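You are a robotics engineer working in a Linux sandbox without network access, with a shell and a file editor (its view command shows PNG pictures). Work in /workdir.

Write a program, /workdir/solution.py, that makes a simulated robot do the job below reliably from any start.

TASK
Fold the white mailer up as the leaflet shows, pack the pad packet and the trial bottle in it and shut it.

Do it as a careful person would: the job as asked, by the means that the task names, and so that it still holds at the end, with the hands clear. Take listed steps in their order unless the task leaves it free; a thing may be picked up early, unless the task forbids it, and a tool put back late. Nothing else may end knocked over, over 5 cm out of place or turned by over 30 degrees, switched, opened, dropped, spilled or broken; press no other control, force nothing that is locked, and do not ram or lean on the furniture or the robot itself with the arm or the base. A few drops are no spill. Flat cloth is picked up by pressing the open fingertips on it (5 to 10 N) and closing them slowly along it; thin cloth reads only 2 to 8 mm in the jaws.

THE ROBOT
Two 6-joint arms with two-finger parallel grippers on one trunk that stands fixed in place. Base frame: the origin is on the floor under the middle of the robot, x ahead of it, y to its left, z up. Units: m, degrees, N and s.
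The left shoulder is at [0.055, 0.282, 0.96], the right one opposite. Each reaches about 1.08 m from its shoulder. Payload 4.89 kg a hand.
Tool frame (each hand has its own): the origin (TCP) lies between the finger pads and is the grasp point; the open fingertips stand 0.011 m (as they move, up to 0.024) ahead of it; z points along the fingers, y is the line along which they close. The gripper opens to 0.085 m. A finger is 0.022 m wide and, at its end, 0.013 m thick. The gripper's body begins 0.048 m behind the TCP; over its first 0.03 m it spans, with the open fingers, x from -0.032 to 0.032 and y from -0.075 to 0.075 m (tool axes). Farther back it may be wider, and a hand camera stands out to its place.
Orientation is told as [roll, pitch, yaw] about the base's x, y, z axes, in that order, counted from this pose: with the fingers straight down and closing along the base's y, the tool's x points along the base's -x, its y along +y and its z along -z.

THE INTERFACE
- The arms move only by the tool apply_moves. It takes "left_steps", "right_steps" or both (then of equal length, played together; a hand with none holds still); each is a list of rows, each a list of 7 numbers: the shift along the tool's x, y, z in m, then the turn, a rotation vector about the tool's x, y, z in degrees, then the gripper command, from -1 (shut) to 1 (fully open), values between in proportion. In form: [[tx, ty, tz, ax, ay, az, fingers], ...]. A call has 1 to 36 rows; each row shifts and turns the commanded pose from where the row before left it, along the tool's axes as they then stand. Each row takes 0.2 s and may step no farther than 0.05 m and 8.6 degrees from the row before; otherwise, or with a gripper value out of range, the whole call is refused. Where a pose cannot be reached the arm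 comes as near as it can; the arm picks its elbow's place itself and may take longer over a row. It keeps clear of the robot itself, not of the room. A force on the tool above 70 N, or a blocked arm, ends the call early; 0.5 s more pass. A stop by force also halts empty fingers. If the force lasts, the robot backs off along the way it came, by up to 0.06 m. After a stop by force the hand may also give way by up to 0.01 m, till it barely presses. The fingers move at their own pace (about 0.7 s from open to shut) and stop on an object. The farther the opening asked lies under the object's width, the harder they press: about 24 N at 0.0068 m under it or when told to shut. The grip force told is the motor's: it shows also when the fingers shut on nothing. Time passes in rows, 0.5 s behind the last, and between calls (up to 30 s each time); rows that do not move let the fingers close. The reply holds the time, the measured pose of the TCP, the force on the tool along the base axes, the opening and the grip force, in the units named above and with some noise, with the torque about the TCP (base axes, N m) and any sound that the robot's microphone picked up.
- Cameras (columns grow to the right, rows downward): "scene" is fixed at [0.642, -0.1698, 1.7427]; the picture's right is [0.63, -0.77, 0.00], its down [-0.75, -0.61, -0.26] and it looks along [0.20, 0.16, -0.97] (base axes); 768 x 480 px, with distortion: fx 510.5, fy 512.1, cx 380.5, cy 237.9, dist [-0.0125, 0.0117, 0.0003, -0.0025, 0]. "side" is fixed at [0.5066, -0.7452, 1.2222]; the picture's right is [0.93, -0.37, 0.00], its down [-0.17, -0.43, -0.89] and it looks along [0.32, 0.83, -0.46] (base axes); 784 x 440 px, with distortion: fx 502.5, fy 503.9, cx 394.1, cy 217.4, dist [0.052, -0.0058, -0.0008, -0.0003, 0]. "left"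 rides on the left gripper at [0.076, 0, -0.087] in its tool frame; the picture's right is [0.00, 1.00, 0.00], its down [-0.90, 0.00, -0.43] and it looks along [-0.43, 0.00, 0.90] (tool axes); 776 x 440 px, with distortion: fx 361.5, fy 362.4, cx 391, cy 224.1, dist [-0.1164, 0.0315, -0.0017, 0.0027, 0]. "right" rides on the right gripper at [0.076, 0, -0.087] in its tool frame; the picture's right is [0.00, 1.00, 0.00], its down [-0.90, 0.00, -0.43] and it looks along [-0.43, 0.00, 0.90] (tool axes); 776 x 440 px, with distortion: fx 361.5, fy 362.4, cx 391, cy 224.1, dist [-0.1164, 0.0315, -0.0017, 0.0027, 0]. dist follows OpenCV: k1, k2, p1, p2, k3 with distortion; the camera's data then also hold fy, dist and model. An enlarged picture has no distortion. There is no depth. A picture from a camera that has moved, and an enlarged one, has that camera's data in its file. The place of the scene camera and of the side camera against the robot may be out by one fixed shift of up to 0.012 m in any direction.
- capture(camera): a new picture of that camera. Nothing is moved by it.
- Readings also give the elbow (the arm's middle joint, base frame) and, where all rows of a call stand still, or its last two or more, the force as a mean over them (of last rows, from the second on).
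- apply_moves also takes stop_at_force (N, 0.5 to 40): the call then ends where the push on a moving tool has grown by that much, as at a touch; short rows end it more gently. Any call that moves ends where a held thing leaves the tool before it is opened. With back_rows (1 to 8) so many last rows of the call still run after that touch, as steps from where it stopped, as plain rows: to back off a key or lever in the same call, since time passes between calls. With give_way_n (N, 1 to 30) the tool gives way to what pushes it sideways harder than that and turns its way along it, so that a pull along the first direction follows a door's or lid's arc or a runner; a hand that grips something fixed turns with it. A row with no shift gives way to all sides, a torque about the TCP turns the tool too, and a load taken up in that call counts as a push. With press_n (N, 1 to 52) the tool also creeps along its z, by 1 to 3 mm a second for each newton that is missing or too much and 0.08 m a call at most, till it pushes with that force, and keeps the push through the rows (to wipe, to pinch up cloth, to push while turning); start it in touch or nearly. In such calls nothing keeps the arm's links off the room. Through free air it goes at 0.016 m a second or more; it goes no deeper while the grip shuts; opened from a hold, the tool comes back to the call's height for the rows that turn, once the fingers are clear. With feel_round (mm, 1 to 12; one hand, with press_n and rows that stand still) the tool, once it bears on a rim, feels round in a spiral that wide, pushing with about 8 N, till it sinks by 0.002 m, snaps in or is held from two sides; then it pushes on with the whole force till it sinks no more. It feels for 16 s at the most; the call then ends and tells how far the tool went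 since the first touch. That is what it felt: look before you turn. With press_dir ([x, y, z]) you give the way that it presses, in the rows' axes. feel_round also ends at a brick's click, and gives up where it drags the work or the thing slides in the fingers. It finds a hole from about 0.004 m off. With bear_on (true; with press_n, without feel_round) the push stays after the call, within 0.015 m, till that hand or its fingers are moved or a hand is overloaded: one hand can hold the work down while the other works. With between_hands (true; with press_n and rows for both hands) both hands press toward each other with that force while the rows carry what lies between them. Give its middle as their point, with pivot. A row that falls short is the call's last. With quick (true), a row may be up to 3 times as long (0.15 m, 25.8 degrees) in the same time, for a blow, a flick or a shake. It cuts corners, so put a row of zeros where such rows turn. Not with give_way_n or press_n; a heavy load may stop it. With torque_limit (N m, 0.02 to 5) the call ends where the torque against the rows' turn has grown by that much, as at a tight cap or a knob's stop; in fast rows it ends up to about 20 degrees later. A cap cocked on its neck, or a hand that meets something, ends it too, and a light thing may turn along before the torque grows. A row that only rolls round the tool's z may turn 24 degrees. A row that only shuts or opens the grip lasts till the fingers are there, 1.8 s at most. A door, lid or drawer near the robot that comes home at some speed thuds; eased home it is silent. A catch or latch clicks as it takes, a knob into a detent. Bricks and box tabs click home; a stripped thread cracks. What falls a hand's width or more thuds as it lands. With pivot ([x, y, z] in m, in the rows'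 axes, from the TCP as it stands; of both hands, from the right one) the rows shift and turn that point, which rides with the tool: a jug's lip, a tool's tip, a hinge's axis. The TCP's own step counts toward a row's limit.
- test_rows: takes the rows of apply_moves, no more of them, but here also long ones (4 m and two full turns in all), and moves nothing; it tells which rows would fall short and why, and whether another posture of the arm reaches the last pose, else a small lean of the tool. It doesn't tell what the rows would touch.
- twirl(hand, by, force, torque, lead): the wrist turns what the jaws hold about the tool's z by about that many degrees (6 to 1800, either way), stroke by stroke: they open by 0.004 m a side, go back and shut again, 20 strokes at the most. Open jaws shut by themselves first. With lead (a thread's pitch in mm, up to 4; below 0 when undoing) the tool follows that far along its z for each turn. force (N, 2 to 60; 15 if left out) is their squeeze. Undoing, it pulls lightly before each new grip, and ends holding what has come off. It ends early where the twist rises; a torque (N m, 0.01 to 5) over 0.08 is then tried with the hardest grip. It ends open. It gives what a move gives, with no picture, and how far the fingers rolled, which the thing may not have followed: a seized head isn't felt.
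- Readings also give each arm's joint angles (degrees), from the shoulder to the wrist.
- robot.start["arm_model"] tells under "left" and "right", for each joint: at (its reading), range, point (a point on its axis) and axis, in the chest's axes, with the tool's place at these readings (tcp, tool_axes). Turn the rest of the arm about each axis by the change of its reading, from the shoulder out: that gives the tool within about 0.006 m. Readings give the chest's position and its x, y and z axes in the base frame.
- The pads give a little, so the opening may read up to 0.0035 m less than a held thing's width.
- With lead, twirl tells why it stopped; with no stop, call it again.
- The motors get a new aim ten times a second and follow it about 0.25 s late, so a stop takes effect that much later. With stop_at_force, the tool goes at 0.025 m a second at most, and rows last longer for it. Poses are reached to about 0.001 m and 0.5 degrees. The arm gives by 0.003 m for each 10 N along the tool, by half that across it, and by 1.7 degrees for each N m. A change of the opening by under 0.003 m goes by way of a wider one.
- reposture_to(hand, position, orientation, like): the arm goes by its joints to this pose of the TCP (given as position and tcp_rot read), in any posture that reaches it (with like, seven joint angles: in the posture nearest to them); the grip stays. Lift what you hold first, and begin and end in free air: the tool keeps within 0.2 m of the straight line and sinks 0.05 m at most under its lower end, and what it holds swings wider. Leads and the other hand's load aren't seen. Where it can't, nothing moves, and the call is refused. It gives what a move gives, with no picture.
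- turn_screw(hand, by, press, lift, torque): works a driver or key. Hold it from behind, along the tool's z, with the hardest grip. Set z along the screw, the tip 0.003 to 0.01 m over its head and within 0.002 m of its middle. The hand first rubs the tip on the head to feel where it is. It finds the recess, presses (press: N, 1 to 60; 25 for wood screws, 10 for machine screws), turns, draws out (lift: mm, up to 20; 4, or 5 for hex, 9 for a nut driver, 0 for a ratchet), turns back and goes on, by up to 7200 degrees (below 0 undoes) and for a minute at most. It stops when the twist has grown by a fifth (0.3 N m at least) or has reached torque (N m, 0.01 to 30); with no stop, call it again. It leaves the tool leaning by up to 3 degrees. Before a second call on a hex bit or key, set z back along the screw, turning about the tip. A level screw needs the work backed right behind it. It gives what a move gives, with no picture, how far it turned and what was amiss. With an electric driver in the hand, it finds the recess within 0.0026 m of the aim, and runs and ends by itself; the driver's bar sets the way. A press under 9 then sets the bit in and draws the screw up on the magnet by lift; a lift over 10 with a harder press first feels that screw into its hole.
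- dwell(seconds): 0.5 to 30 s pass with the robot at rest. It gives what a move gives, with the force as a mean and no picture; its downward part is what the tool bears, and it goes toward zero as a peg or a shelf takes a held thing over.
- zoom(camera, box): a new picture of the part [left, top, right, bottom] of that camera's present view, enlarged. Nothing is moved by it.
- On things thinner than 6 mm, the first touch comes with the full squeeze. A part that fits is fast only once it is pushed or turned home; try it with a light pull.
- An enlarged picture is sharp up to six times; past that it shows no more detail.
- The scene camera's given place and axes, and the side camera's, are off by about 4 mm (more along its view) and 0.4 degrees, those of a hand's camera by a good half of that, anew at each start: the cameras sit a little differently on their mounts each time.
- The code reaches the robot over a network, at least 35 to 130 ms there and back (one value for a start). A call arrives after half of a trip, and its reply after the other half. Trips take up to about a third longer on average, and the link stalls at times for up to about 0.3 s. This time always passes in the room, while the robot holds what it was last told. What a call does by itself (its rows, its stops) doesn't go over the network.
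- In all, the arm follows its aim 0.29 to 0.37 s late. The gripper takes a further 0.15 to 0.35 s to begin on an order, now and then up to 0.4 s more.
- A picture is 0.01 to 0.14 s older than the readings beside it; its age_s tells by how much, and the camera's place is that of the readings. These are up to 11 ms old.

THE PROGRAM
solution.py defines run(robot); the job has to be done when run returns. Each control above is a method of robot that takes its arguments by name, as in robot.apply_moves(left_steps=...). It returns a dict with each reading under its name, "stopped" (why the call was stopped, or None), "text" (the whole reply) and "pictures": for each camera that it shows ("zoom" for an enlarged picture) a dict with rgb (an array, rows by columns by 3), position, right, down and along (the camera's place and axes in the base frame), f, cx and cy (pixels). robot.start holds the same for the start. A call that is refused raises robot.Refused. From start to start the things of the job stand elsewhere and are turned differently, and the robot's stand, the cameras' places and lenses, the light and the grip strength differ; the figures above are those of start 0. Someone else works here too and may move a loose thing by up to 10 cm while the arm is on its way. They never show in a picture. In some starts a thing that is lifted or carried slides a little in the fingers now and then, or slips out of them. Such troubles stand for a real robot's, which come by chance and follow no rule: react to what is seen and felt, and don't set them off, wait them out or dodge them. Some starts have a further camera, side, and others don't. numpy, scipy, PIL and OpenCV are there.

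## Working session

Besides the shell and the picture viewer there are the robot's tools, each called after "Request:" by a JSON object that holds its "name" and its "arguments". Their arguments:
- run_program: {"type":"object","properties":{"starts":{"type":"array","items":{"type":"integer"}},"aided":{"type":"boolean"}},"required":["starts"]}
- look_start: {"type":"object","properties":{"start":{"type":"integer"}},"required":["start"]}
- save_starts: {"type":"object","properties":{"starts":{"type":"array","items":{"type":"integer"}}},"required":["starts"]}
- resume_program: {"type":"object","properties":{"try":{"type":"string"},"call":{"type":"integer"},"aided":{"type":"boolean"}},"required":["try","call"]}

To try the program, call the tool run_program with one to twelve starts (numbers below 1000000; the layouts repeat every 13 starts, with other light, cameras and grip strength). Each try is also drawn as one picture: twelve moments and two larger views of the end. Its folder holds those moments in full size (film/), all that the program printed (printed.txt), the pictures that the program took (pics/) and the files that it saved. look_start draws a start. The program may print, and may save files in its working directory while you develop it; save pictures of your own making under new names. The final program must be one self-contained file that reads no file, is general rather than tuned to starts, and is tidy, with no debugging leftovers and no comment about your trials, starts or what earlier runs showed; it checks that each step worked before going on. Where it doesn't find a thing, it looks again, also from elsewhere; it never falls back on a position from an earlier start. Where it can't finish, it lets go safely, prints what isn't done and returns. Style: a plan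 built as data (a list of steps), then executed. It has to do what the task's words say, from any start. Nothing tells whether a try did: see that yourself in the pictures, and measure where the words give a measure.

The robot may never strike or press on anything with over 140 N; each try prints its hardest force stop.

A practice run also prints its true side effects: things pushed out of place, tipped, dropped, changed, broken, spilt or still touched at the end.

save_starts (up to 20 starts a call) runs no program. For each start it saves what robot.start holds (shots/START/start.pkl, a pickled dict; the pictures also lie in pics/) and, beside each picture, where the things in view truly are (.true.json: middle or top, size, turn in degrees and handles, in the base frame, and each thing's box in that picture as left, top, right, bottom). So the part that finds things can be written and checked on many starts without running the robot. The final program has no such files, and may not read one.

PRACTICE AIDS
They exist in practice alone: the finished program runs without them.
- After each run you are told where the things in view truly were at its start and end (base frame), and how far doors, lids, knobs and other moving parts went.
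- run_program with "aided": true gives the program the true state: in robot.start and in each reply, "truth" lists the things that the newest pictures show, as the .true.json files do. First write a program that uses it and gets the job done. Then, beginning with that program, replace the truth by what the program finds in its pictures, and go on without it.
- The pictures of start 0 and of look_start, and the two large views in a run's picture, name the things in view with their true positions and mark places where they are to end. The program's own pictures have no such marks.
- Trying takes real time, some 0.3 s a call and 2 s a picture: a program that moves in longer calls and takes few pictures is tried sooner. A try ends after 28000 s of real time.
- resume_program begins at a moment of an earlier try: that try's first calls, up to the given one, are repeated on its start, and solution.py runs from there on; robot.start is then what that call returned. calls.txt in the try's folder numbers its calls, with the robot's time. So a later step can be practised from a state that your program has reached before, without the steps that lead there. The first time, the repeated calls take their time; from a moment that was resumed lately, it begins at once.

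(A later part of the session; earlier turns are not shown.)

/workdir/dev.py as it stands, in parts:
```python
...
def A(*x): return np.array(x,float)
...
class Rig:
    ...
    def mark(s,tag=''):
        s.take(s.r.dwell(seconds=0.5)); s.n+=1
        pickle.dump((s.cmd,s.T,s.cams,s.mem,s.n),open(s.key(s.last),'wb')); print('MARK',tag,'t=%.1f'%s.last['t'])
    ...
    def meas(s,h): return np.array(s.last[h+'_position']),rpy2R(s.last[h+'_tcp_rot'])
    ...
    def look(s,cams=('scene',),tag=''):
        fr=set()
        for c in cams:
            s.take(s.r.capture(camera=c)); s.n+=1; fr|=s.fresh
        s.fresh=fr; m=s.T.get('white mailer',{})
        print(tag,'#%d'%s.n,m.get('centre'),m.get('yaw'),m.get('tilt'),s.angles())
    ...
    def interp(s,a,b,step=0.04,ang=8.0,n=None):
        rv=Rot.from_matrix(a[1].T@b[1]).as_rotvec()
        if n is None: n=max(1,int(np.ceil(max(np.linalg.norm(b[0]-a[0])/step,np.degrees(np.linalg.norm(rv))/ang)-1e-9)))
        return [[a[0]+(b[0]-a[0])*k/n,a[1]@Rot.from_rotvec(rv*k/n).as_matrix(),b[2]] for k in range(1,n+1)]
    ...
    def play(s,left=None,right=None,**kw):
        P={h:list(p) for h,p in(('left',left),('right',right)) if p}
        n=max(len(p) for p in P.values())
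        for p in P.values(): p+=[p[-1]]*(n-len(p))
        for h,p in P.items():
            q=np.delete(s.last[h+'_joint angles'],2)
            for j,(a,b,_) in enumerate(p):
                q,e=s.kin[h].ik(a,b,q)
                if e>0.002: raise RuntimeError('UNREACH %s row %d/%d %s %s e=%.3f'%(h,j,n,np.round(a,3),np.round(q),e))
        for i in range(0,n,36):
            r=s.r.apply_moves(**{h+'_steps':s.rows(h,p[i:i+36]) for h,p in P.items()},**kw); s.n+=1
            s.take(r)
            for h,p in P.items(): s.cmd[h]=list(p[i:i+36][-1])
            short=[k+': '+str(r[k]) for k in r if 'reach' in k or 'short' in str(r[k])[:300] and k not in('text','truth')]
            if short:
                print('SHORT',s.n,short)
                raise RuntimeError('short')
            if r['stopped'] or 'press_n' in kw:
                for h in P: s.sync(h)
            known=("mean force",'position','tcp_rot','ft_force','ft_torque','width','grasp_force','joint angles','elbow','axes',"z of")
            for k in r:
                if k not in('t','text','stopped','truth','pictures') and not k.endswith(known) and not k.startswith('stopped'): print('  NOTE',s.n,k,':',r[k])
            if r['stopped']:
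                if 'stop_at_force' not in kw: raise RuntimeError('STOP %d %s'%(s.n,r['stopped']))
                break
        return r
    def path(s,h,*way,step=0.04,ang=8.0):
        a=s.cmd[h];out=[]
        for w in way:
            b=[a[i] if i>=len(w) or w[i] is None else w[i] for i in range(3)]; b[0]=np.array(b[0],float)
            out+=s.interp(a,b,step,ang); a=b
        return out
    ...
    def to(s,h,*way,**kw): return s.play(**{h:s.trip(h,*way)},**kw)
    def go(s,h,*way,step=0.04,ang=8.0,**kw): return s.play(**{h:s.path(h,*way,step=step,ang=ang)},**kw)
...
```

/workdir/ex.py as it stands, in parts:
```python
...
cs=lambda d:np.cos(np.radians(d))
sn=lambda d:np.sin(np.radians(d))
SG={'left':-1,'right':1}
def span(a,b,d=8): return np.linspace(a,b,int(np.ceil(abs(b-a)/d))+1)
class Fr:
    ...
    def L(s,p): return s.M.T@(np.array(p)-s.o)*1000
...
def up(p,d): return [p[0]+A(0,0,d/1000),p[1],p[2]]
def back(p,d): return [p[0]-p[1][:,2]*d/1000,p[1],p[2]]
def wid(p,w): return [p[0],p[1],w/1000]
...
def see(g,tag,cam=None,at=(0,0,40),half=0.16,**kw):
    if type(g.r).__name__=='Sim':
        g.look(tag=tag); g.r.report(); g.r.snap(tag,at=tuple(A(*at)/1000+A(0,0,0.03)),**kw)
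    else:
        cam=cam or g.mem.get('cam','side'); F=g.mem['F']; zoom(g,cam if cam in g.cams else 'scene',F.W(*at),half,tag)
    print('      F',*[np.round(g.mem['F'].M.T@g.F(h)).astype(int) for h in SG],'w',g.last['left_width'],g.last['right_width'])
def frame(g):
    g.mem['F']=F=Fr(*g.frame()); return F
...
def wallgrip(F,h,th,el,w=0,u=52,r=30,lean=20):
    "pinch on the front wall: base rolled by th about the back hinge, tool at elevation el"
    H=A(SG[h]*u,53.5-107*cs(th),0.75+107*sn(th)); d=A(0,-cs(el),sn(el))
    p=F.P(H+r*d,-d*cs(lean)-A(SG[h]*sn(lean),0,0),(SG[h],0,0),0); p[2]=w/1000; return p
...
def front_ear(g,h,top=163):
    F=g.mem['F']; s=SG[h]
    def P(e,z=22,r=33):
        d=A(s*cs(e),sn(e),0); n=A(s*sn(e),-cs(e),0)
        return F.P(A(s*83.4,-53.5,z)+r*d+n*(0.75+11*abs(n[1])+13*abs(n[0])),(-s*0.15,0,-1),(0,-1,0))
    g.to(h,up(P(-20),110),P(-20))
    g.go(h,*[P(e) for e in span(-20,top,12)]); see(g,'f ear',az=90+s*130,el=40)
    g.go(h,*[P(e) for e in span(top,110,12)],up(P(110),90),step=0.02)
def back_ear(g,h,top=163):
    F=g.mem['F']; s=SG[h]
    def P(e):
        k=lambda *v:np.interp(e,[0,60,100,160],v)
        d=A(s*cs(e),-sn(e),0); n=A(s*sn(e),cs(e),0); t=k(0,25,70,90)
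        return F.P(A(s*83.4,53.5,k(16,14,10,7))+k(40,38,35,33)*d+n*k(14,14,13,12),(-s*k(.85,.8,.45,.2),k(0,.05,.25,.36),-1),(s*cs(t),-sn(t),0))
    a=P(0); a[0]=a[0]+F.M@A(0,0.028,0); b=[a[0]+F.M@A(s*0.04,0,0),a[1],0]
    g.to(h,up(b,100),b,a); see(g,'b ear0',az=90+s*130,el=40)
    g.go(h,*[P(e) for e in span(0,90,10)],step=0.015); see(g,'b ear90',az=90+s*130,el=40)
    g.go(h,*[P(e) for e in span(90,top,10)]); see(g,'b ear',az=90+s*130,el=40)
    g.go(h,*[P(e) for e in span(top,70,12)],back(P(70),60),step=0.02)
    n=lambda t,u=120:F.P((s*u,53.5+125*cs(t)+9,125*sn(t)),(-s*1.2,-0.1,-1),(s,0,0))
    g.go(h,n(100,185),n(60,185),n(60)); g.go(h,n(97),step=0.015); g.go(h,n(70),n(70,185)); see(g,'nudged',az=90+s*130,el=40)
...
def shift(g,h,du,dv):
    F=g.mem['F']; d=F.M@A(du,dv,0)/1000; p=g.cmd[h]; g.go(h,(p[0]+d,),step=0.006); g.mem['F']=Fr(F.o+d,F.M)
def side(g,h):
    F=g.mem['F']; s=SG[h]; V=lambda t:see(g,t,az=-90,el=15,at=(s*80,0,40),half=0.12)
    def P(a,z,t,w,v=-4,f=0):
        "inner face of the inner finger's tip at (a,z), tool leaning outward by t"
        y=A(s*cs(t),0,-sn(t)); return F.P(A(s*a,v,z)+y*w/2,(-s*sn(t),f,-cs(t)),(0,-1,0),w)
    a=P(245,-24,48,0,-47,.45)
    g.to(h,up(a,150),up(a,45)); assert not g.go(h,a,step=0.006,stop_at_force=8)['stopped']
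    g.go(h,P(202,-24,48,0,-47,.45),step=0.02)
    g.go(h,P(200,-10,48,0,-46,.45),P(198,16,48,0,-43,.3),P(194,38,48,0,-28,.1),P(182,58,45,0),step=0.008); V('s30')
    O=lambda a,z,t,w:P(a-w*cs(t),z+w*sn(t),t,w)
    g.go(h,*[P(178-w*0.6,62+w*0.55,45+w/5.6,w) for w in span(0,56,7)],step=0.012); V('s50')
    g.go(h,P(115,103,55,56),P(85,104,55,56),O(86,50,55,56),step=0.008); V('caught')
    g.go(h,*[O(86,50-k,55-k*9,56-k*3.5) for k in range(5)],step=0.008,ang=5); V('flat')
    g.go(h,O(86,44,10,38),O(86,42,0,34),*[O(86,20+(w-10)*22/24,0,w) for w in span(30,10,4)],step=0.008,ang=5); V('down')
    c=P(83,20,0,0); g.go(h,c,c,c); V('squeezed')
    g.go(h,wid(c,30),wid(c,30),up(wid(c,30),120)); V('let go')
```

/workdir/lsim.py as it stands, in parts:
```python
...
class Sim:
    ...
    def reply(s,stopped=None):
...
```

Request:
{"name": "resume_program", "arguments": {"try": "025_start4", "call": 7, "aided": true}}

```text
start 4: the program ran to its end; ended at 166 s after 59 calls; force stops 0; side effects: mailer front is still touched; picture: runs/026_start4/film.png
truly, at the start (base frame, m): white mailer middle [0.749, 0.106, 0.741], turned -92.0 degrees; pad packet middle [0.916, 0.352, 0.749], turned -1.0 degrees; white mailer inside top [0.753, 0.106, 0.742], turned -92.0 degrees; trial bottle middle [0.661, -0.228, 0.75], turned -73.0 degrees; white mailer right front ear middle [0.662, 0.002, 0.741], turned to -0.0 degrees (shut 90.0, open 0.0); white mailer right inner wall middle [0.743, -0.08, 0.741], turned to 0.0 degrees (shut 90.0, open 0.0); white mailer right wall top middle [0.744, -0.046, 0.741], turned to 0.0 degrees (shut 90.0, open 0.0); white mailer right outer wall middle [0.745, -0.012, 0.741], turned to -0.0 degrees (shut 90.0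, open 0.0); white mailer front wall middle [0.664, 0.109, 0.741], turned to 0.0 degrees (shut 90.0, open 0.0); white mailer right back ear middle [0.829, -0.003, 0.741], turned to 0.0 degrees (shut 90.0, open 0.0)
truly, at the end (base frame, m): white mailer middle [0.611, 0.109, 0.742], turned -88.0 degrees; pad packet middle [0.916, 0.352, 0.749], turned -1.0 degrees; white mailer inside top [0.615, 0.109, 0.743], turned -88.0 degrees; trial bottle middle [0.661, -0.228, 0.75], turned -73.0 degrees; white mailer right front ear middle [0.561, 0.0, 0.77], turned to 0.4 degrees (shut 90.0, open 0.0); white mailer front wall middle [0.557, 0.107, 0.771], turned to 91.9 degrees (shut 90.0, open 0.0); white mailer left lid wing middle [0.67, 0.212, 0.861], turned to 1.1 degrees (shut 90.0, open 0.0); white mailer right outer wall middle [0.615, -0.009, 0.742], turned to 0.4 degrees (shut 90.0, open 0.0); white mailer left inner wall middle [0.605, 0.207, 0.81], turned to 59.1 degrees (shut 90.0, open 0.0); white mailer tuck flap middle [0.68, 0.111, 0.941], turned to 0.3 degrees (shut 90.0, open 0.0); white mailer lid middle [0.674, 0.111, 0.86], turned to 0.9 degrees (shut 90.0, open 0.0); white mailer right wall top middle [0.616, -0.044, 0.742], turned to -0.3 degrees (shut 90.0, open 0.0); white mailer right back ear middle [0.671, 0.004, 0.774], turned to 0.2 degrees (shut 90.0, open 0.0); white mailer left wall top middle [0.605, 0.235, 0.793], turned to 43.1 degrees (shut 90.0, open 0.0); white mailer back wall middle [0.667, 0.111, 0.776], turned to 82.6 degrees (shut 90.0, open 0.0); white mailer left back ear middle [0.641, 0.196, 0.776], turned to 82.8 degrees (shut 90.0, open 0.0)
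truly, parts that move: white mailer right front ear turns from 90 (shut) to 0 (open) degrees: -0 at the start, -0 to 0.4 on the way, 0.4 at the end; white mailer right inner wall turns from 90 (shut) to 0 (open) degrees: 0 at the start, 0 to 0.4 on the way, 0.3 at the end; white mailer right wall top turns from 90 (shut) to 0 (open) degrees: 0 at the start, -0.3 to 0 on the way, -0.3 at the end; white mailer right outer wall turns from 90 (shut) to 0 (open) degrees: -0 at the start, -4 to 0.6 on the way, 0.4 at the end; white mailer front wall turns from 90 (shut) to 0 (open) degrees: 0 at the start, -63.6 to 92 on the way, 91.9 at the end; white mailer right back ear turns from 90 (shut) to 0 (open) degrees: 0 at the start, -2.4 to 0.2 on the way, 0.2 at the end; white mailer left back ear turns from 90 (shut) to 0 (open) degrees: 0 at the start, 0 to 159.6 on the way, 82.8 at the end; white mailer left inner wall turns from 90 (shut) to 0 (open) degrees: 0 at the start, 0 to 108.9 on the way, 59.1 at the end
pinched z#11 [0.66, 0.108, 0.741] -88.0 0 Fw=19
      F [0 0 0] [1 1 2] w 0.0002 0.0021
top z#17 [0.755, 0.114, 0.775] -88.0 150 Bw=144 Fw=-62 lid=5 RBe=-2 Row=-4
      F [0 0 0] [0 2 8] w 0.0002 0.0021
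held z#18 [0.754, 0.114, 0.775] -89.0 151 Bw=144 Fw=-63 lid=6 RBe=-2 Row=-4
      F [0 0 0] [0 2 8] w 0.0002 0.0021
held z#19 [0.753, 0.114, 0.775] -88.0 151 Bw=144 Fw=-64 lid=6 RBe=-2 Row=-3
      F [0 0 0] [0 2 8] w 0.0002 0.0021
down z#22 [0.656, 0.11, 0.741] -88.0 0 Bw=68 Fw=90 Low=1 Row=1
      F [ 0  2 -1] [ 1 -1  7] w 0.0002 0.0021
down force 6.3
MARK rolled t=103.3
 #26 [0.656, 0.11, 0.741] -88.0 0 Bw=68 Fw=90 Low=1 Row=1
b ear0 z#28 [0.656, 0.111, 0.741] -88.0 0 Bw=68 Fw=90 Row=1
      F [-1  1  0] [-1  0  4] w 0.0002 0.0021
b ear90 z#30 [0.656, 0.11, 0.741] -88.0 0 Bw=89 Fw=90 LBe=90
      F [-2  1 -1] [-1 -1  3] w 0.0002 0.0021
b ear z#32 [0.656, 0.11, 0.741] -88.0 0 Bw=78 Fw=90 LBe=160
      F [-1  0  0] [0 0 3] w 0.0002 0.0021
nudged z#37 [0.656, 0.111, 0.741] -88.0 0 Bw=85 Fw=90 Llidwg=1 lid=1
      F [-1  0  0] [0 0 3] w 0.0002 0.0021
f ear z#40 [0.655, 0.11, 0.741] -88.0 0 Bw=85 Fw=90 LBe=83 LFe=165 Llidwg=1 lid=1
      F [-1  1  0] [1 0 3] w 0.0002 0.0021
MARK ears t=134.8
 #45 [0.612, 0.109, 0.742] -88.0 2 Bw=84 Fw=92 LBe=83 LFe=85 Llidwg=1 lid=1
s30 z#50 [0.612, 0.108, 0.741] -88.0 1 Bw=84 Fw=91 LBe=83 LFe=87 Liw=7 Llidwg=1 Low=32 Lwt=8
      F [0 0 0] [1 0 5] w 0.0002 0.0021
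s50 z#52 [0.611, 0.108, 0.742] -88.0 2 Bw=83 Fw=92 LBe=83 LFe=89 Liw=6 Llidwg=1 Low=57 Lwt=6
      F [1 0 0] [ 1 -1  4] w 0.0566 0.0021
caught z#54 [0.611, 0.108, 0.742] -88.0 2 Bw=82 Fw=92 LBe=90 LFe=90 Liw=13 Llidwg=1 Low=90 Lwt=32 lid=1
      F [-1  0  0] [1 0 4] w 0.057 0.0021
flat z#56 [0.611, 0.108, 0.741] -88.0 1 Bw=82 Fw=91 LBe=90 LFe=90 Liw=24 Llidwg=1 Low=89 Lwt=76 lid=1
      F [-1  1  1] [1 0 4] w 0.042 0.0021
down z#58 [0.611, 0.108, 0.741] -88.0 1 Bw=82 Fw=91 LBe=90 LFe=90 Liw=97 Llidwg=1 Low=90 Lwt=78
      F [3 1 4] [ 0 -1  5] w 0.0112 0.0021
squeezed z#60 [0.611, 0.109, 0.741] -88.0 1 Bw=83 Fw=91 LBe=90 LFe=90 Liw=109 Llidwg=1 Low=90 Lwt=71
      F [ 0 -1  3] [0 0 5] w 0.0063 0.0021
let go z#62 [0.611, 0.109, 0.742] -88.0 2 Bw=83 Fw=92 LBe=83 Liw=59 Llidwg=1 Lwt=43 lid=1
      F [-1  0  0] [-1  0  3] w 0.0301 0.0021
MARK side t=166.3
```

```bash
cd /workdir && cat runs/026*/printed.txt; grep dwell runs/026*/calls.txt
```

```text
pinched z#11 [0.66, 0.108, 0.741] -88.0 0 Fw=19
      F [0 0 0] [1 1 2] w 0.0002 0.0021
top z#17 [0.755, 0.114, 0.775] -88.0 150 Bw=144 Fw=-62 lid=5 RBe=-2 Row=-4
      F [0 0 0] [0 2 8] w 0.0002 0.0021
held z#18 [0.754, 0.114, 0.775] -89.0 151 Bw=144 Fw=-63 lid=6 RBe=-2 Row=-4
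      F [0 0 0] [0 2 8] w 0.0002 0.0021
held z#19 [0.753, 0.114, 0.775] -88.0 151 Bw=144 Fw=-64 lid=6 RBe=-2 Row=-3
      F [0 0 0] [0 2 8] w 0.0002 0.0021
down z#22 [0.656, 0.11, 0.741] -88.0 0 Bw=68 Fw=90 Low=1 Row=1
      F [ 0  2 -1] [ 1 -1  7] w 0.0002 0.0021
down force 6.3
MARK rolled t=103.3
 #26 [0.656, 0.11, 0.741] -88.0 0 Bw=68 Fw=90 Low=1 Row=1
b ear0 z#28 [0.656, 0.111, 0.741] -88.0 0 Bw=68 Fw=90 Row=1
      F [-1  1  0] [-1  0  4] w 0.0002 0.0021
b ear90 z#30 [0.656, 0.11, 0.741] -88.0 0 Bw=89 Fw=90 LBe=90
      F [-2  1 -1] [-1 -1  3] w 0.0002 0.0021
b ear z#32 [0.656, 0.11, 0.741] -88.0 0 Bw=78 Fw=90 LBe=160
      F [-1  0  0] [0 0 3] w 0.0002 0.0021
nudged z#37 [0.656, 0.111, 0.741] -88.0 0 Bw=85 Fw=90 Llidwg=1 lid=1
      F [-1  0  0] [0 0 3] w 0.0002 0.0021
f ear z#40 [0.655, 0.11, 0.741] -88.0 0 Bw=85 Fw=90 LBe=83 LFe=165 Llidwg=1 lid=1
      F [-1  1  0] [1 0 3] w 0.0002 0.0021
MARK ears t=134.8
 #45 [0.612, 0.109, 0.742] -88.0 2 Bw=84 Fw=92 LBe=83 LFe=85 Llidwg=1 lid=1
s30 z#50 [0.612, 0.108, 0.741] -88.0 1 Bw=84 Fw=91 LBe=83 LFe=87 Liw=7 Llidwg=1 Low=32 Lwt=8
      F [0 0 0] [1 0 5] w 0.0002 0.0021
s50 z#52 [0.611, 0.108, 0.742] -88.0 2 Bw=83 Fw=92 LBe=83 LFe=89 Liw=6 Llidwg=1 Low=57 Lwt=6
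      F [1 0 0] [ 1 -1  4] w 0.0566 0.0021
caught z#54 [0.611, 0.108, 0.742] -88.0 2 Bw=82 Fw=92 LBe=90 LFe=90 Liw=13 Llidwg=1 Low=90 Lwt=32 lid=1
      F [-1  0  0] [1 0 4] w 0.057 0.0021
flat z#56 [0.611, 0.108, 0.741] -88.0 1 Bw=82 Fw=91 LBe=90 LFe=90 Liw=24 Llidwg=1 Low=89 Lwt=76 lid=1
      F [-1  1  1] [1 0 4] w 0.042 0.0021
down z#58 [0.611, 0.108, 0.741] -88.0 1 Bw=82 Fw=91 LBe=90 LFe=90 Liw=97 Llidwg=1 Low=90 Lwt=78
      F [3 1 4] [ 0 -1  5] w 0.0112 0.0021
squeezed z#60 [0.611, 0.109, 0.741] -88.0 1 Bw=83 Fw=91 LBe=90 LFe=90 Liw=109 Llidwg=1 Low=90 Lwt=71
      F [ 0 -1  3] [0 0 5] w 0.0063 0.0021
let go z#62 [0.611, 0.109, 0.742] -88.0 2 Bw=83 Fw=92 LBe=83 Liw=59 Llidwg=1 Lwt=43 lid=1
      F [-1  0  0] [-1  0  3] w 0.0301 0.0021
MARK side t=166.3
7 11.7 s dwell
18 61.8 s dwell
20 92.4 s dwell
25 101.3 s dwell
27 103.3 s dwell
45 134.8 s dwell
66 166.3 s dwell
```

```bash
cd /workdir
python3 - <<'EOF'
s=open('ex.py').read()
a=s.index('def side')
s=s[:a]+'''def sideP(F,s):
    def P(a,z,t,w,v=-4,f=0):
        "inner face of the inner finger's tip at (a,z), tool leaning outward by t"
        y=A(s*cs(t),0,-sn(t)); return F.P(A(s*a,v,z)+y*w/2,(-s*sn(t),f,-cs(t)),(0,-1,0),w)
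    O=lambda a,z,t,w:P(a-w*cs(t),z+w*sn(t),t,w)
    return P,O
def side1(g,h):
    F=g.mem['F']; s=SG[h]; V=lambda t:see(g,t,az=-90,el=15,at=(s*80,0,40),half=0.12); P,O=sideP(F,s)
    a=P(245,-24,48,0,-47,.45)
    g.to(h,up(a,150),up(a,45)); assert not g.go(h,a,step=0.006,stop_at_force=8)['stopped']
    g.go(h,P(202,-24,48,0,-47,.45),step=0.02)
    g.go(h,P(200,-10,48,0,-46,.45),P(198,16,48,0,-43,.3),P(194,38,48,0,-28,.1),P(182,58,45,0),step=0.008)
    g.go(h,*[P(178-w*0.6,62+w*0.55,45+w/5.6,w) for w in span(0,56,7)],step=0.012)
    g.go(h,P(115,103,55,56),P(85,104,55,56),O(86,50,55,56),step=0.008); V('caught')
def side2(g,h):
    F=g.mem['F']; s=SG[h]; P,O=sideP(F,s)
    def V(t): g.look([h],t); print('     ',np.round(F.M.T@g.F(h)),g.last[h+'_width'])
    def I(a,z,t): w=(86-a)/cs(t); return P(a,z,t,w)
    for a,z,t in((66,80,58),(72,71,60),(73,66,60),(73,63.5,60),(72,58,45),(70,50,25),(70,42,5),(72,30,-5),(75,20,-8),(77,14,-8),(79,14,-8),(81,14,-8)):
        g.go(h,I(a,z,t),step=0.005,ang=5); V('%d %d %d'%(a,z,t))
    c=P(83,20,0,0)
    g.go(h,wid(c,30),wid(c,30),up(wid(c,30),120)); V('let go')
'''
open('ex.py','w').write(s)
EOF
cat > solution.py <<'EOF'
import sys; sys.path.insert(0,'/workdir')
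from ex import *
def run(robot):
    g=Rig(robot)
    shift(g,'right',0,-45); g.look(['side','scene']); frame(g); g.mem['cam']='scene'
    side1(g,'left'); g.mark('caught'); side2(g,'left')
EOF
```

```text
(no output)
```

Request:
{"name": "resume_program", "arguments": {"try": "026_start4", "call": 45, "aided": true}}

```text
start 4: the program crashed; ended at 162 s after 20 calls; force stops 0; side effects: mailer front is still touched; mailer left inner is still touched; picture: runs/027_start4/film.png
truly, at the start (base frame, m): white mailer middle [0.749, 0.106, 0.741], turned -92.0 degrees; pad packet middle [0.916, 0.352, 0.749], turned -1.0 degrees; white mailer inside top [0.753, 0.106, 0.742], turned -92.0 degrees; trial bottle middle [0.661, -0.228, 0.75], turned -73.0 degrees; white mailer right front ear middle [0.662, 0.002, 0.741], turned to -0.0 degrees (shut 90.0, open 0.0); white mailer right inner wall middle [0.743, -0.08, 0.741], turned to 0.0 degrees (shut 90.0, open 0.0); white mailer right wall top middle [0.744, -0.046, 0.741], turned to 0.0 degrees (shut 90.0, open 0.0); white mailer right outer wall middle [0.745, -0.012, 0.741], turned to -0.0 degrees (shut 90.0, open 0.0); white mailer front wall middle [0.664, 0.109, 0.741], turned to 0.0 degrees (shut 90.0, open 0.0); white mailer right back ear middle [0.829, -0.003, 0.741], turned to 0.0 degrees (shut 90.0, open 0.0)
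truly, at the end (base frame, m): white mailer middle [0.611, 0.108, 0.741], turned -88.0 degrees; pad packet middle [0.916, 0.352, 0.749], turned -1.0 degrees; white mailer inside top [0.615, 0.108, 0.742], turned -88.0 degrees; trial bottle middle [0.661, -0.228, 0.75], turned -73.0 degrees; white mailer left wall top middle [0.607, 0.194, 0.806], turned to 81.3 degrees (shut 90.0, open 0.0); white mailer left outer wall middle [0.608, 0.195, 0.773], turned to 88.1 degrees (shut 90.0, open 0.0); white mailer left inner wall middle [0.608, 0.16, 0.806], turned to 10.8 degrees (shut 90.0, open 0.0); white mailer right front ear middle [0.561, 0.0, 0.771], turned to 0.4 degrees (shut 90.0, open 0.0); white mailer left front ear middle [0.579, 0.191, 0.77], turned to 89.4 degrees (shut 90.0, open 0.0); white mailer left back ear middle [0.642, 0.193, 0.775], turned to 89.2 degrees (shut 90.0, open 0.0); white mailer front wall middle [0.558, 0.107, 0.772], turned to 91.7 degrees (shut 90.0, open 0.0); white mailer left lid wing middle [0.673, 0.212, 0.859], turned to 1.2 degrees (shut 90.0, open 0.0); white mailer right outer wall middle [0.614, -0.01, 0.742], turned to 0.4 degrees (shut 90.0, open 0.0); white mailer right wall top middle [0.615, -0.044, 0.742], turned to -0.3 degrees (shut 90.0, open 0.0); white mailer right back ear middle [0.671, 0.003, 0.773], turned to 0.3 degrees (shut 90.0, open 0.0); white mailer back wall middle [0.668, 0.11, 0.774], turned to 82.6 degrees (shut 90.0, open 0.0)
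truly, parts that move: white mailer right front ear turns from 90 (shut) to 0 (open) degrees: -0 at the start, -0 to 0.5 on the way, 0.4 at the end; white mailer right inner wall turns from 90 (shut) to 0 (open) degrees: 0 at the start, 0 to 0.3 on the way, 0.3 at the end; white mailer right wall top turns from 90 (shut) to 0 (open) degrees: 0 at the start, -0.3 to 0 on the way, -0.3 at the end; white mailer right outer wall turns from 90 (shut) to 0 (open) degrees: -0 at the start, -3.9 to 0.6 on the way, 0.4 at the end; white mailer front wall turns from 90 (shut) to 0 (open) degrees: 0 at the start, -64.1 to 92 on the way, 91.7 at the end; white mailer right back ear turns from 90 (shut) to 0 (open) degrees: 0 at the start, -2.9 to 0.3 on the way, 0.3 at the end; white mailer left inner wall turns from 90 (shut) to 0 (open) degrees: 0.1 at the start, 0 to 13.1 on the way, 10.8 at the end; white mailer left wall top turns from 90 (shut) to 0 (open) degrees: -0.1 at the start, -0.1 to 81.3 on the way, 81.3 at the end
 #45 [0.612, 0.109, 0.742] -88.0 3 Bw=84 Fw=92 LBe=83 LFe=85 Llidwg=1 lid=1
caught z#52 [0.611, 0.108, 0.742] -88.0 2 Bw=83 Fw=92 LBe=90 LFe=90 Liw=13 Llidwg=1 Low=90 Lwt=32 lid=1
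      F [-1  0  0] [-1 -1  4] w 0.0562 0.0022
MARK caught t=154.3
66 80 58 #55 [0.611, 0.108, 0.742] -88.0 2 Bw=83 Fw=92 LBe=90 LFe=90 Liw=11 Llidwg=1 Low=90 Lwt=40
      [-0.  1.  2.] 0.038
72 71 60 #57 [0.611, 0.108, 0.742] -88.0 2 Bw=83 Fw=92 LBe=89 LFe=90 Liw=10 Llidwg=1 Low=89 Lwt=57
      [0. 1. 4.] 0.0266
73 66 60 #59 [0.611, 0.108, 0.742] -88.0 2 Bw=83 Fw=92 LBe=89 LFe=90 Liw=9 Llidwg=1 Low=88 Lwt=80
      [ 0. -0.  3.] 0.0269
73 63 60 #61 [0.611, 0.108, 0.742] -88.0 2 Bw=83 Fw=92 LBe=89 LFe=90 Liw=11 Llidwg=1 Low=88 Lwt=81
      [ 0. -1.  7.] 0.0269
Traceback (most recent call last):
  File "solution.py", line 6, in run
    side1(g,'left'); g.mark('caught'); side2(g,'left')
                                       ~~~~~^^^^^^^^^^
  File "/workdir/ex.py", line 104, in side2
    g.go(h,I(a,z,t),step=0.005,ang=5); V('%d %d %d'%(a,z,t))
    ~~~~^^^^^^^^^^^^^^^^^^^^^^^^^^^^^
  File "/workdir/dev.py", line 107, in go
    def go(s,h,*way,step=0.04,ang=8.0,**kw): return s.play(**{h:s.path(h,*way,step=step,ang=ang)},**kw)
                                                    ~~~~~~^^^^^^^^^^^^^^^^^^^^^^^^^^^^^^^^^^^^^^^^^^^^^
  File "/workdir/dev.py", line 85, in play
    if 'stop_at_force' not in kw: raise RuntimeError('STOP %d %s'%(s.n,r['stopped']))
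                                  ^^^^^^^^^^^^^^^^^^^^^^^^^^^^^^^^^^^^^^^^^^^^^^^^^^^
RuntimeError: STOP 62 stopped in row 3 (left hand): the held thing left the tool; the commanded pose is now the measured one
```

```bash
cd /workdir && python3 - <<'EOF'
s=open('dev.py').read()
s=s.replace("""            if r['stopped']:
                if 'stop_at_force' not in kw""","""            if r['stopped'] and 'held thing' in r['stopped']:
                import re
                j=i+int(re.search(r'row (\\d+)',r['stopped']).group(1))-1; print('  (left the tool, row %d/%d)'%(j+1,n))
                return s.play(**{h:s.interp(s.cmd[h],p[j])+p[j+1:] for h,p in P.items()},**kw)
            if r['stopped']:
                if 'stop_at_force' not in kw""")
open('dev.py','w').write(s)
EOF
grep dwell runs/027*/calls.txt | tail -1
cat > solution.py <<'EOF'
import sys; sys.path.insert(0,'/workdir')
from ex import *
def run(robot):
    g=Rig(robot)
    side2(g,'left')
EOF
```

```text
56 154.3 s dwell
```

Request:
{"name": "resume_program", "arguments": {"try": "027_start4", "call": 56, "aided": true}}

```text
start 4: the program ran to its end; ended at 175 s after 27 calls; force stops 0; side effects: mailer front is still touched; picture: runs/028_start4/film.png
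truly, at the start (base frame, m): white mailer middle [0.749, 0.106, 0.741], turned -92.0 degrees; pad packet middle [0.916, 0.352, 0.749], turned -1.0 degrees; white mailer inside top [0.753, 0.106, 0.742], turned -92.0 degrees; trial bottle middle [0.661, -0.228, 0.75], turned -73.0 degrees; white mailer right front ear middle [0.662, 0.002, 0.741], turned to -0.0 degrees (shut 90.0, open 0.0); white mailer right inner wall middle [0.743, -0.08, 0.741], turned to 0.0 degrees (shut 90.0, open 0.0); white mailer right wall top middle [0.744, -0.046, 0.741], turned to 0.0 degrees (shut 90.0, open 0.0); white mailer right outer wall middle [0.745, -0.012, 0.741], turned to -0.0 degrees (shut 90.0, open 0.0); white mailer front wall middle [0.664, 0.109, 0.741], turned to 0.0 degrees (shut 90.0, open 0.0); white mailer right back ear middle [0.829, -0.003, 0.741], turned to 0.0 degrees (shut 90.0, open 0.0)
truly, at the end (base frame, m): white mailer middle [0.611, 0.109, 0.741], turned -88.0 degrees; pad packet middle [0.916, 0.352, 0.749], turned -1.0 degrees; white mailer inside top [0.615, 0.109, 0.742], turned -88.0 degrees; trial bottle middle [0.661, -0.228, 0.75], turned -73.0 degrees; white mailer right front ear middle [0.562, 0.0, 0.771], turned to 0.4 degrees (shut 90.0, open 0.0); white mailer front wall middle [0.558, 0.107, 0.773], turned to 89.9 degrees (shut 90.0, open 0.0); white mailer left lid wing middle [0.671, 0.212, 0.858], turned to 1.1 degrees (shut 90.0, open 0.0); white mailer left inner wall middle [0.608, 0.207, 0.813], turned to 39.8 degrees (shut 90.0, open 0.0); white mailer right outer wall middle [0.615, -0.009, 0.741], turned to 0.4 degrees (shut 90.0, open 0.0); white mailer right wall top middle [0.617, -0.043, 0.741], turned to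 -0.3 degrees (shut 90.0, open 0.0); white mailer tuck flap middle [0.681, 0.111, 0.938], turned to 0.3 degrees (shut 90.0, open 0.0); white mailer left wall top middle [0.607, 0.234, 0.793], turned to 55.7 degrees (shut 90.0, open 0.0); white mailer right back ear middle [0.671, 0.004, 0.771], turned to 0.3 degrees (shut 90.0, open 0.0); white mailer lid middle [0.675, 0.111, 0.857], turned to 0.9 degrees (shut 90.0, open 0.0); white mailer back wall middle [0.668, 0.111, 0.773], turned to 84.6 degrees (shut 90.0, open 0.0); white mailer right lid wing middle [0.678, 0.01, 0.858], turned to 0.2 degrees (shut 90.0, open 0.0)
truly, parts that move: white mailer right front ear turns from 90 (shut) to 0 (open) degrees: -0 at the start, -0 to 0.4 on the way, 0.4 at the end; white mailer right inner wall turns from 90 (shut) to 0 (open) degrees: 0 at the start, 0 to 0.3 on the way, 0.3 at the end; white mailer right wall top turns from 90 (shut) to 0 (open) degrees: 0 at the start, -0.3 to 0 on the way, -0.3 at the end; white mailer right outer wall turns from 90 (shut) to 0 (open) degrees: -0 at the start, -0 to 0.4 on the way, 0.4 at the end; white mailer front wall turns from 90 (shut) to 0 (open) degrees: 0 at the start, 0 to 92 on the way, 89.9 at the end; white mailer right back ear turns from 90 (shut) to 0 (open) degrees: 0 at the start, 0 to 0.3 on the way, 0.3 at the end; white mailer left lid wing turns from 90 (shut) to 0 (open) degrees: 1.2 at the start, 1.1 to 1.2 on the way, 1.1 at the end; white mailer left front ear turns from 90 (shut) to 0 (open) degrees: 85.3 at the start, 85.3 to 93.7 on the way, 93.6 at the end
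66 80 58 #55 [0.611, 0.108, 0.742] -88.0 2 Bw=83 Fw=92 LBe=90 LFe=90 Liw=11 Llidwg=1 Low=90 Lwt=40
      [-1. -1.  2.] 0.0381
72 71 60 #57 [0.611, 0.108, 0.742] -88.0 2 Bw=83 Fw=92 LBe=89 LFe=90 Liw=11 Llidwg=1 Low=90 Lwt=56
      [0. 0. 5.] 0.0285
73 66 60 #59 [0.611, 0.108, 0.742] -88.0 2 Bw=83 Fw=92 LBe=89 LFe=90 Liw=8 Llidwg=1 Low=89 Lwt=76
      [-2. -0.  4.] 0.0265
73 63 60 #61 [0.611, 0.108, 0.742] -88.0 2 Bw=83 Fw=92 LBe=89 LFe=90 Liw=11 Llidwg=1 Low=89 Lwt=77
      [ 0. -0.  6.] 0.0273
72 58 45 #63 [0.611, 0.108, 0.741] -88.0 1 Bw=83 Fw=92 LBe=89 LFe=90 Liw=15 Llidwg=1 Low=89 Lwt=78
      [-5. -2. 15.] 0.0217
70 50 25 #65 [0.611, 0.109, 0.741] -88.0 1 Bw=83 Fw=91 LBe=90 LFe=90 Liw=54 Llidwg=1 Low=89 Lwt=86
      [-2.  0. -0.] 0.0193
70 42 5 #67 [0.612, 0.109, 0.741] -88.0 1 Bw=84 Fw=91 LBe=90 LFe=90 Liw=65 Llidwg=1 Low=90 Lwt=89 lid=1
      [-1. -1.  2.] 0.0157
  (left the tool, row 3/3)
72 30 -5 #70 [0.612, 0.108, 0.741] -88.0 0 Bw=85 Fw=90 LBe=91 LFe=94 Liw=70 Llidwg=1 Low=90 Lwt=95 lid=1
      [-4.  1.  9.] 0.0157
75 20 -8 #72 [0.612, 0.108, 0.741] -88.0 0 Bw=85 Fw=90 LBe=91 LFe=94 Liw=70 Llidwg=1 Low=90 Lwt=95 lid=1
      [-3. -6. 31.] 0.0173
77 14 -8 #74 [0.612, 0.108, 0.741] -88.0 0 Bw=85 Fw=90 LBe=92 LFe=94 Liw=71 Llidwg=1 Low=90 Lwt=94 lid=1
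      [-6. -5. 40.] 0.0181
79 14 -8 #76 [0.612, 0.108, 0.741] -88.0 0 Bw=85 Fw=90 LBe=92 LFe=94 Liw=71 Llidwg=1 Low=90 Lwt=94 lid=1
      [-1. -6. 41.] 0.0181
81 14 -8 #78 [0.612, 0.108, 0.741] -88.0 0 Bw=85 Fw=90 LBe=91 LFe=94 Liw=71 Llidwg=1 Low=90 Lwt=94 lid=1
      [ 5. -4. 42.] 0.0181
let go #80 [0.611, 0.109, 0.741] -88.0 0 Bw=85 Fw=90 Liw=40 Llidwg=1 Lwt=56 lid=1
      [-0. -0.  0.] 0.0306
```

```bash
cd /workdir
python3 - <<'EOF'
s=open('ex.py').read()
a=s.index("    for a,z,t in((66,80,58)")
s=s[:a]+'''    g.go(h,*[I(*x) for x in((66,80,58),(72,71,60),(72,65,58),(70,59,45),(69,52,25),(68,46,8))],step=0.005,ang=5); V('creased')
    g.go(h,O(86.3,42,0,24),O(86.3,38,0,24),step=0.005,ang=5); V('open'); g.mark('open')
def side3(g,h):
    F=g.mem['F']; s=SG[h]; P,O=sideP(F,s)
    def V(t): g.look([h],t); print('     ',np.round(F.M.T@g.F(h)),g.last[h+'_width'],g.last[h+'_grasp_force'],np.round(F.L(g.meas(h)[0]),1))
    for w in(18,14,10): g.go(h,O(86.3,38,0,w)); V('w%d'%w)
    for z in(38,35,32,29,26,22):
        g.go(h,wid(O(86.3,z,0,6.4),3.5),step=0.001); V('z%d'%z)
    c=g.cmd[h]
    g.go(h,wid(c,12),wid(c,12)); V('ajar')
    g.go(h,wid(c,30),wid(c,30),up(wid(c,30),120)); V('let go')
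'''
open('ex.py','w').write(s)
EOF
cat > solution.py <<'EOF'
import sys; sys.path.insert(0,'/workdir')
from ex import *
def run(robot):
    g=Rig(robot)
    side2(g,'left'); side3(g,'left')
EOF
```

```text
(no output)
```

Request:
{"name": "resume_program", "arguments": {"try": "027_start4", "call": 56, "aided": true}}

```text
start 4: the program ran to its end; ended at 180 s after 27 calls; force stops 0; side effects: mailer front is still touched; picture: runs/029_start4/film.png
truly, at the start (base frame, m): white mailer middle [0.749, 0.106, 0.741], turned -92.0 degrees; pad packet middle [0.916, 0.352, 0.749], turned -1.0 degrees; white mailer inside top [0.753, 0.106, 0.742], turned -92.0 degrees; trial bottle middle [0.661, -0.228, 0.75], turned -73.0 degrees; white mailer right front ear middle [0.662, 0.002, 0.741], turned to -0.0 degrees (shut 90.0, open 0.0); white mailer right inner wall middle [0.743, -0.08, 0.741], turned to 0.0 degrees (shut 90.0, open 0.0); white mailer right wall top middle [0.744, -0.046, 0.741], turned to 0.0 degrees (shut 90.0, open 0.0); white mailer right outer wall middle [0.745, -0.012, 0.741], turned to -0.0 degrees (shut 90.0, open 0.0); white mailer front wall middle [0.664, 0.109, 0.741], turned to 0.0 degrees (shut 90.0, open 0.0); white mailer right back ear middle [0.829, -0.003, 0.741], turned to 0.0 degrees (shut 90.0, open 0.0)
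truly, at the end (base frame, m): white mailer middle [0.612, 0.109, 0.741], turned -88.0 degrees; pad packet middle [0.916, 0.352, 0.749], turned -1.0 degrees; white mailer inside top [0.616, 0.109, 0.743], turned -88.0 degrees; trial bottle middle [0.661, -0.228, 0.75], turned -73.0 degrees; white mailer right front ear middle [0.562, 0.0, 0.771], turned to 0.4 degrees (shut 90.0, open 0.0); white mailer front wall middle [0.558, 0.107, 0.772], turned to 91.1 degrees (shut 90.0, open 0.0); white mailer left lid wing middle [0.671, 0.212, 0.86], turned to 1.1 degrees (shut 90.0, open 0.0); white mailer right outer wall middle [0.615, -0.009, 0.742], turned to 0.4 degrees (shut 90.0, open 0.0); white mailer left wall top middle [0.608, 0.193, 0.806], turned to 86.8 degrees (shut 90.0, open 0.0); white mailer tuck flap middle [0.68, 0.111, 0.94], turned to 0.3 degrees (shut 90.0, open 0.0); white mailer right wall top middle [0.616, -0.043, 0.742], turned to -0.3 degrees (shut 90.0, open 0.0); white mailer lid middle [0.675, 0.111, 0.859], turned to 1.1 degrees (shut 90.0, open 0.0); white mailer right back ear middle [0.671, 0.004, 0.773], turned to 0.3 degrees (shut 90.0, open 0.0); white mailer back wall middle [0.668, 0.111, 0.775], turned to 83.3 degrees (shut 90.0, open 0.0); white mailer left inner wall middle [0.608, 0.19, 0.774], turned to 92.5 degrees (shut 90.0, open 0.0); white mailer left outer wall middle [0.608, 0.195, 0.774], turned to 89.6 degrees (shut 90.0, open 0.0)
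truly, parts that move: white mailer right front ear turns from 90 (shut) to 0 (open) degrees: -0 at the start, -0 to 0.4 on the way, 0.4 at the end; white mailer right inner wall turns from 90 (shut) to 0 (open) degrees: 0 at the start, 0 to 0 on the way, 0 at the end; white mailer right wall top turns from 90 (shut) to 0 (open) degrees: 0 at the start, -0.3 to 0 on the way, -0.3 at the end; white mailer right outer wall turns from 90 (shut) to 0 (open) degrees: -0 at the start, -0 to 0.4 on the way, 0.4 at the end; white mailer front wall turns from 90 (shut) to 0 (open) degrees: 0 at the start, 0 to 91.9 on the way, 91.1 at the end; white mailer right back ear turns from 90 (shut) to 0 (open) degrees: 0 at the start, 0 to 0.3 on the way, 0.3 at the end; white mailer left wall top turns from 90 (shut) to 0 (open) degrees: 32.7 at the start, 32.7 to 88 on the way, 86.8 at the end; white mailer left inner wall turns from 90 (shut) to 0 (open) degrees: 12.9 at the start, 12.9 to 108.3 on the way, 92.5 at the end
creased #55 [0.612, 0.108, 0.742] -88.0 2 Bw=83 Fw=91 LBe=89 LFe=90 Liw=71 Llidwg=1 Low=89 Lwt=79 lid=1
      [-4.  0. -0.] 0.0177
open #57 [0.612, 0.109, 0.742] -88.0 2 Bw=83 Fw=91 LBe=89 LFe=90 Liw=65 Llidwg=1 Low=89 Lwt=79 lid=1
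      [-0.  1.  2.] 0.0241
MARK open t=161.1
w18 #60 [0.612, 0.108, 0.741] -88.0 1 Bw=83 Fw=91 LBe=89 LFe=90 Liw=83 Llidwg=1 Low=89 Lwt=76 lid=1
      [-3. -0.  4.] 0.0161 2.5 [-78.5  -3.9  65.4]
w14 #62 [0.612, 0.108, 0.742] -88.0 2 Bw=83 Fw=91 LBe=89 LFe=90 Liw=89 Llidwg=1 Low=89 Lwt=76 lid=1
      [-1.  1.  2.] 0.0137 1.7 [-79.6  -3.9  65.1]
w10 #64 [0.612, 0.108, 0.742] -88.0 2 Bw=83 Fw=91 LBe=89 LFe=90 Liw=100 Llidwg=1 Low=90 Lwt=75 lid=1
      [-1.  0.  2.] 0.0091 1.4 [-81.9  -4.1  64. ]
z38 #66 [0.612, 0.109, 0.742] -88.0 2 Bw=83 Fw=91 LBe=90 LFe=90 Liw=108 Llidwg=1 Low=90 Lwt=72
      [-1. -1.  2.] 0.0066 12.1 [-83.2  -4.6  64.1]
z35 #68 [0.612, 0.109, 0.741] -88.0 1 Bw=83 Fw=91 LBe=90 LFe=90 Liw=108 Llidwg=1 Low=90 Lwt=72
      [ 3. -3. 10.] 0.0066 11.4 [-83.3  -4.4  64.1]
z32 #70 [0.612, 0.109, 0.741] -88.0 1 Bw=83 Fw=91 LBe=90 LFe=90 Liw=107 Llidwg=1 Low=90 Lwt=74
      [ 1. -0. 16.] 0.0066 12.8 [-83.4  -4.2  63.8]
z29 #72 [0.612, 0.109, 0.741] -88.0 0 Bw=83 Fw=90 LBe=90 LFe=90 Liw=101 Llidwg=1 Low=90 Lwt=79
      [ 0. -2. 16.] 0.0066 12.6 [-83.7  -3.4  62.6]
z26 #74 [0.612, 0.109, 0.741] -88.0 0 Bw=83 Fw=90 LBe=89 LFe=90 Liw=94 Llidwg=1 Low=90 Lwt=86
      [ 0. -2. 18.] 0.0067 12.6 [-83.5  -2.7  60. ]
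  NOTE 75 heard : click, click
z22 #76 [0.612, 0.109, 0.741] -88.0 0 Bw=83 Fw=90 LBe=90 LFe=90 Liw=92 Llidwg=1 Low=90 Lwt=88
      [-0. -0. 18.] 0.0067 13.2 [-83.3  -2.3  56.1]
ajar #78 [0.612, 0.109, 0.741] -88.0 1 Bw=83 Fw=91 LBe=89 LFe=90 Liw=92 Llidwg=1 Low=90 Lwt=87
      [-0. -1. -1.] 0.0122 0.2 [-83.3  -2.5  55.9]
let go #80 [0.612, 0.109, 0.741] -88.0 2 Bw=83 Fw=91 Liw=92 Llidwg=1 Low=90 Lwt=87 lid=1
      [1. 0. 1.] 0.0303 0.1 [-84.1  -5.3 165.5]
```

```bash
cd /workdir
python3 - <<'EOF'
s=open('ex.py').read()
s=s.replace("def back_ear(g,h,top=163):","def back_ear(g,h,top=163,nudge=True):")
s=s.replace("    n=lambda t,u=120:","    if not nudge: return\n    n=lambda t,u=120:")
a=s.index("def side3")
s=s[:a].replace("; g.mark('open')","")+'''def side3(g,h):
    F=g.mem['F']; s=SG[h]; P,O=sideP(F,s)
    def V(t): g.look([h],t); print('     ',np.round(F.M.T@g.F(h)),g.last[h+'_width'],g.last[h+'_grasp_force'],np.round(F.L(g.meas(h)[0]),1))
    g.go(h,*[O(86.3,38,0,w) for w in(18,14,10)],*[wid(O(86.3,38,0,6.4),3.5)]*3); V('closed')
    g.go(h,wid(O(86.3,18,0,6.4),3.5),step=0.002); V('slid')
    c=g.cmd[h]
    g.go(h,wid(c,24),wid(c,24),wid(c,24),up(wid(c,24),120)); V('let go')
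def swap(g,a,b):
    F=g.mem['F']; p=wallgrip(F,b,0,90,30,u=48)
    g.to(b,back(p,70)); g.go(b,p,step=0.02); g.go(b,wid(p,0)); see(g,'both')
    c=wid(g.cmd[a],30); g.go(a,c); g.go(a,back(c,70),[c[0]+F.M@A(SG[a]*0.12,0,0.12)]); see(g,'swapped')
'''
open('ex.py','w').write(s)
EOF
cat > solution.py <<'EOF'
import sys; sys.path.insert(0,'/workdir')
from ex import *
def run(robot):
    g=Rig(robot)
    side2(g,'left'); side3(g,'left'); g.look(['scene','left']); frame(g); g.mem['cam']='side'
    swap(g,'right','left'); g.mark('swapped'); frame(g)
    back_ear(g,'right',nudge=False); front_ear(g,'right'); g.mark('ears')
    side1(g,'right'); side2(g,'right'); side3(g,'right'); g.mark('tray'); g.look(['scene','side','right'])
EOF
```

```text
(no output)
```

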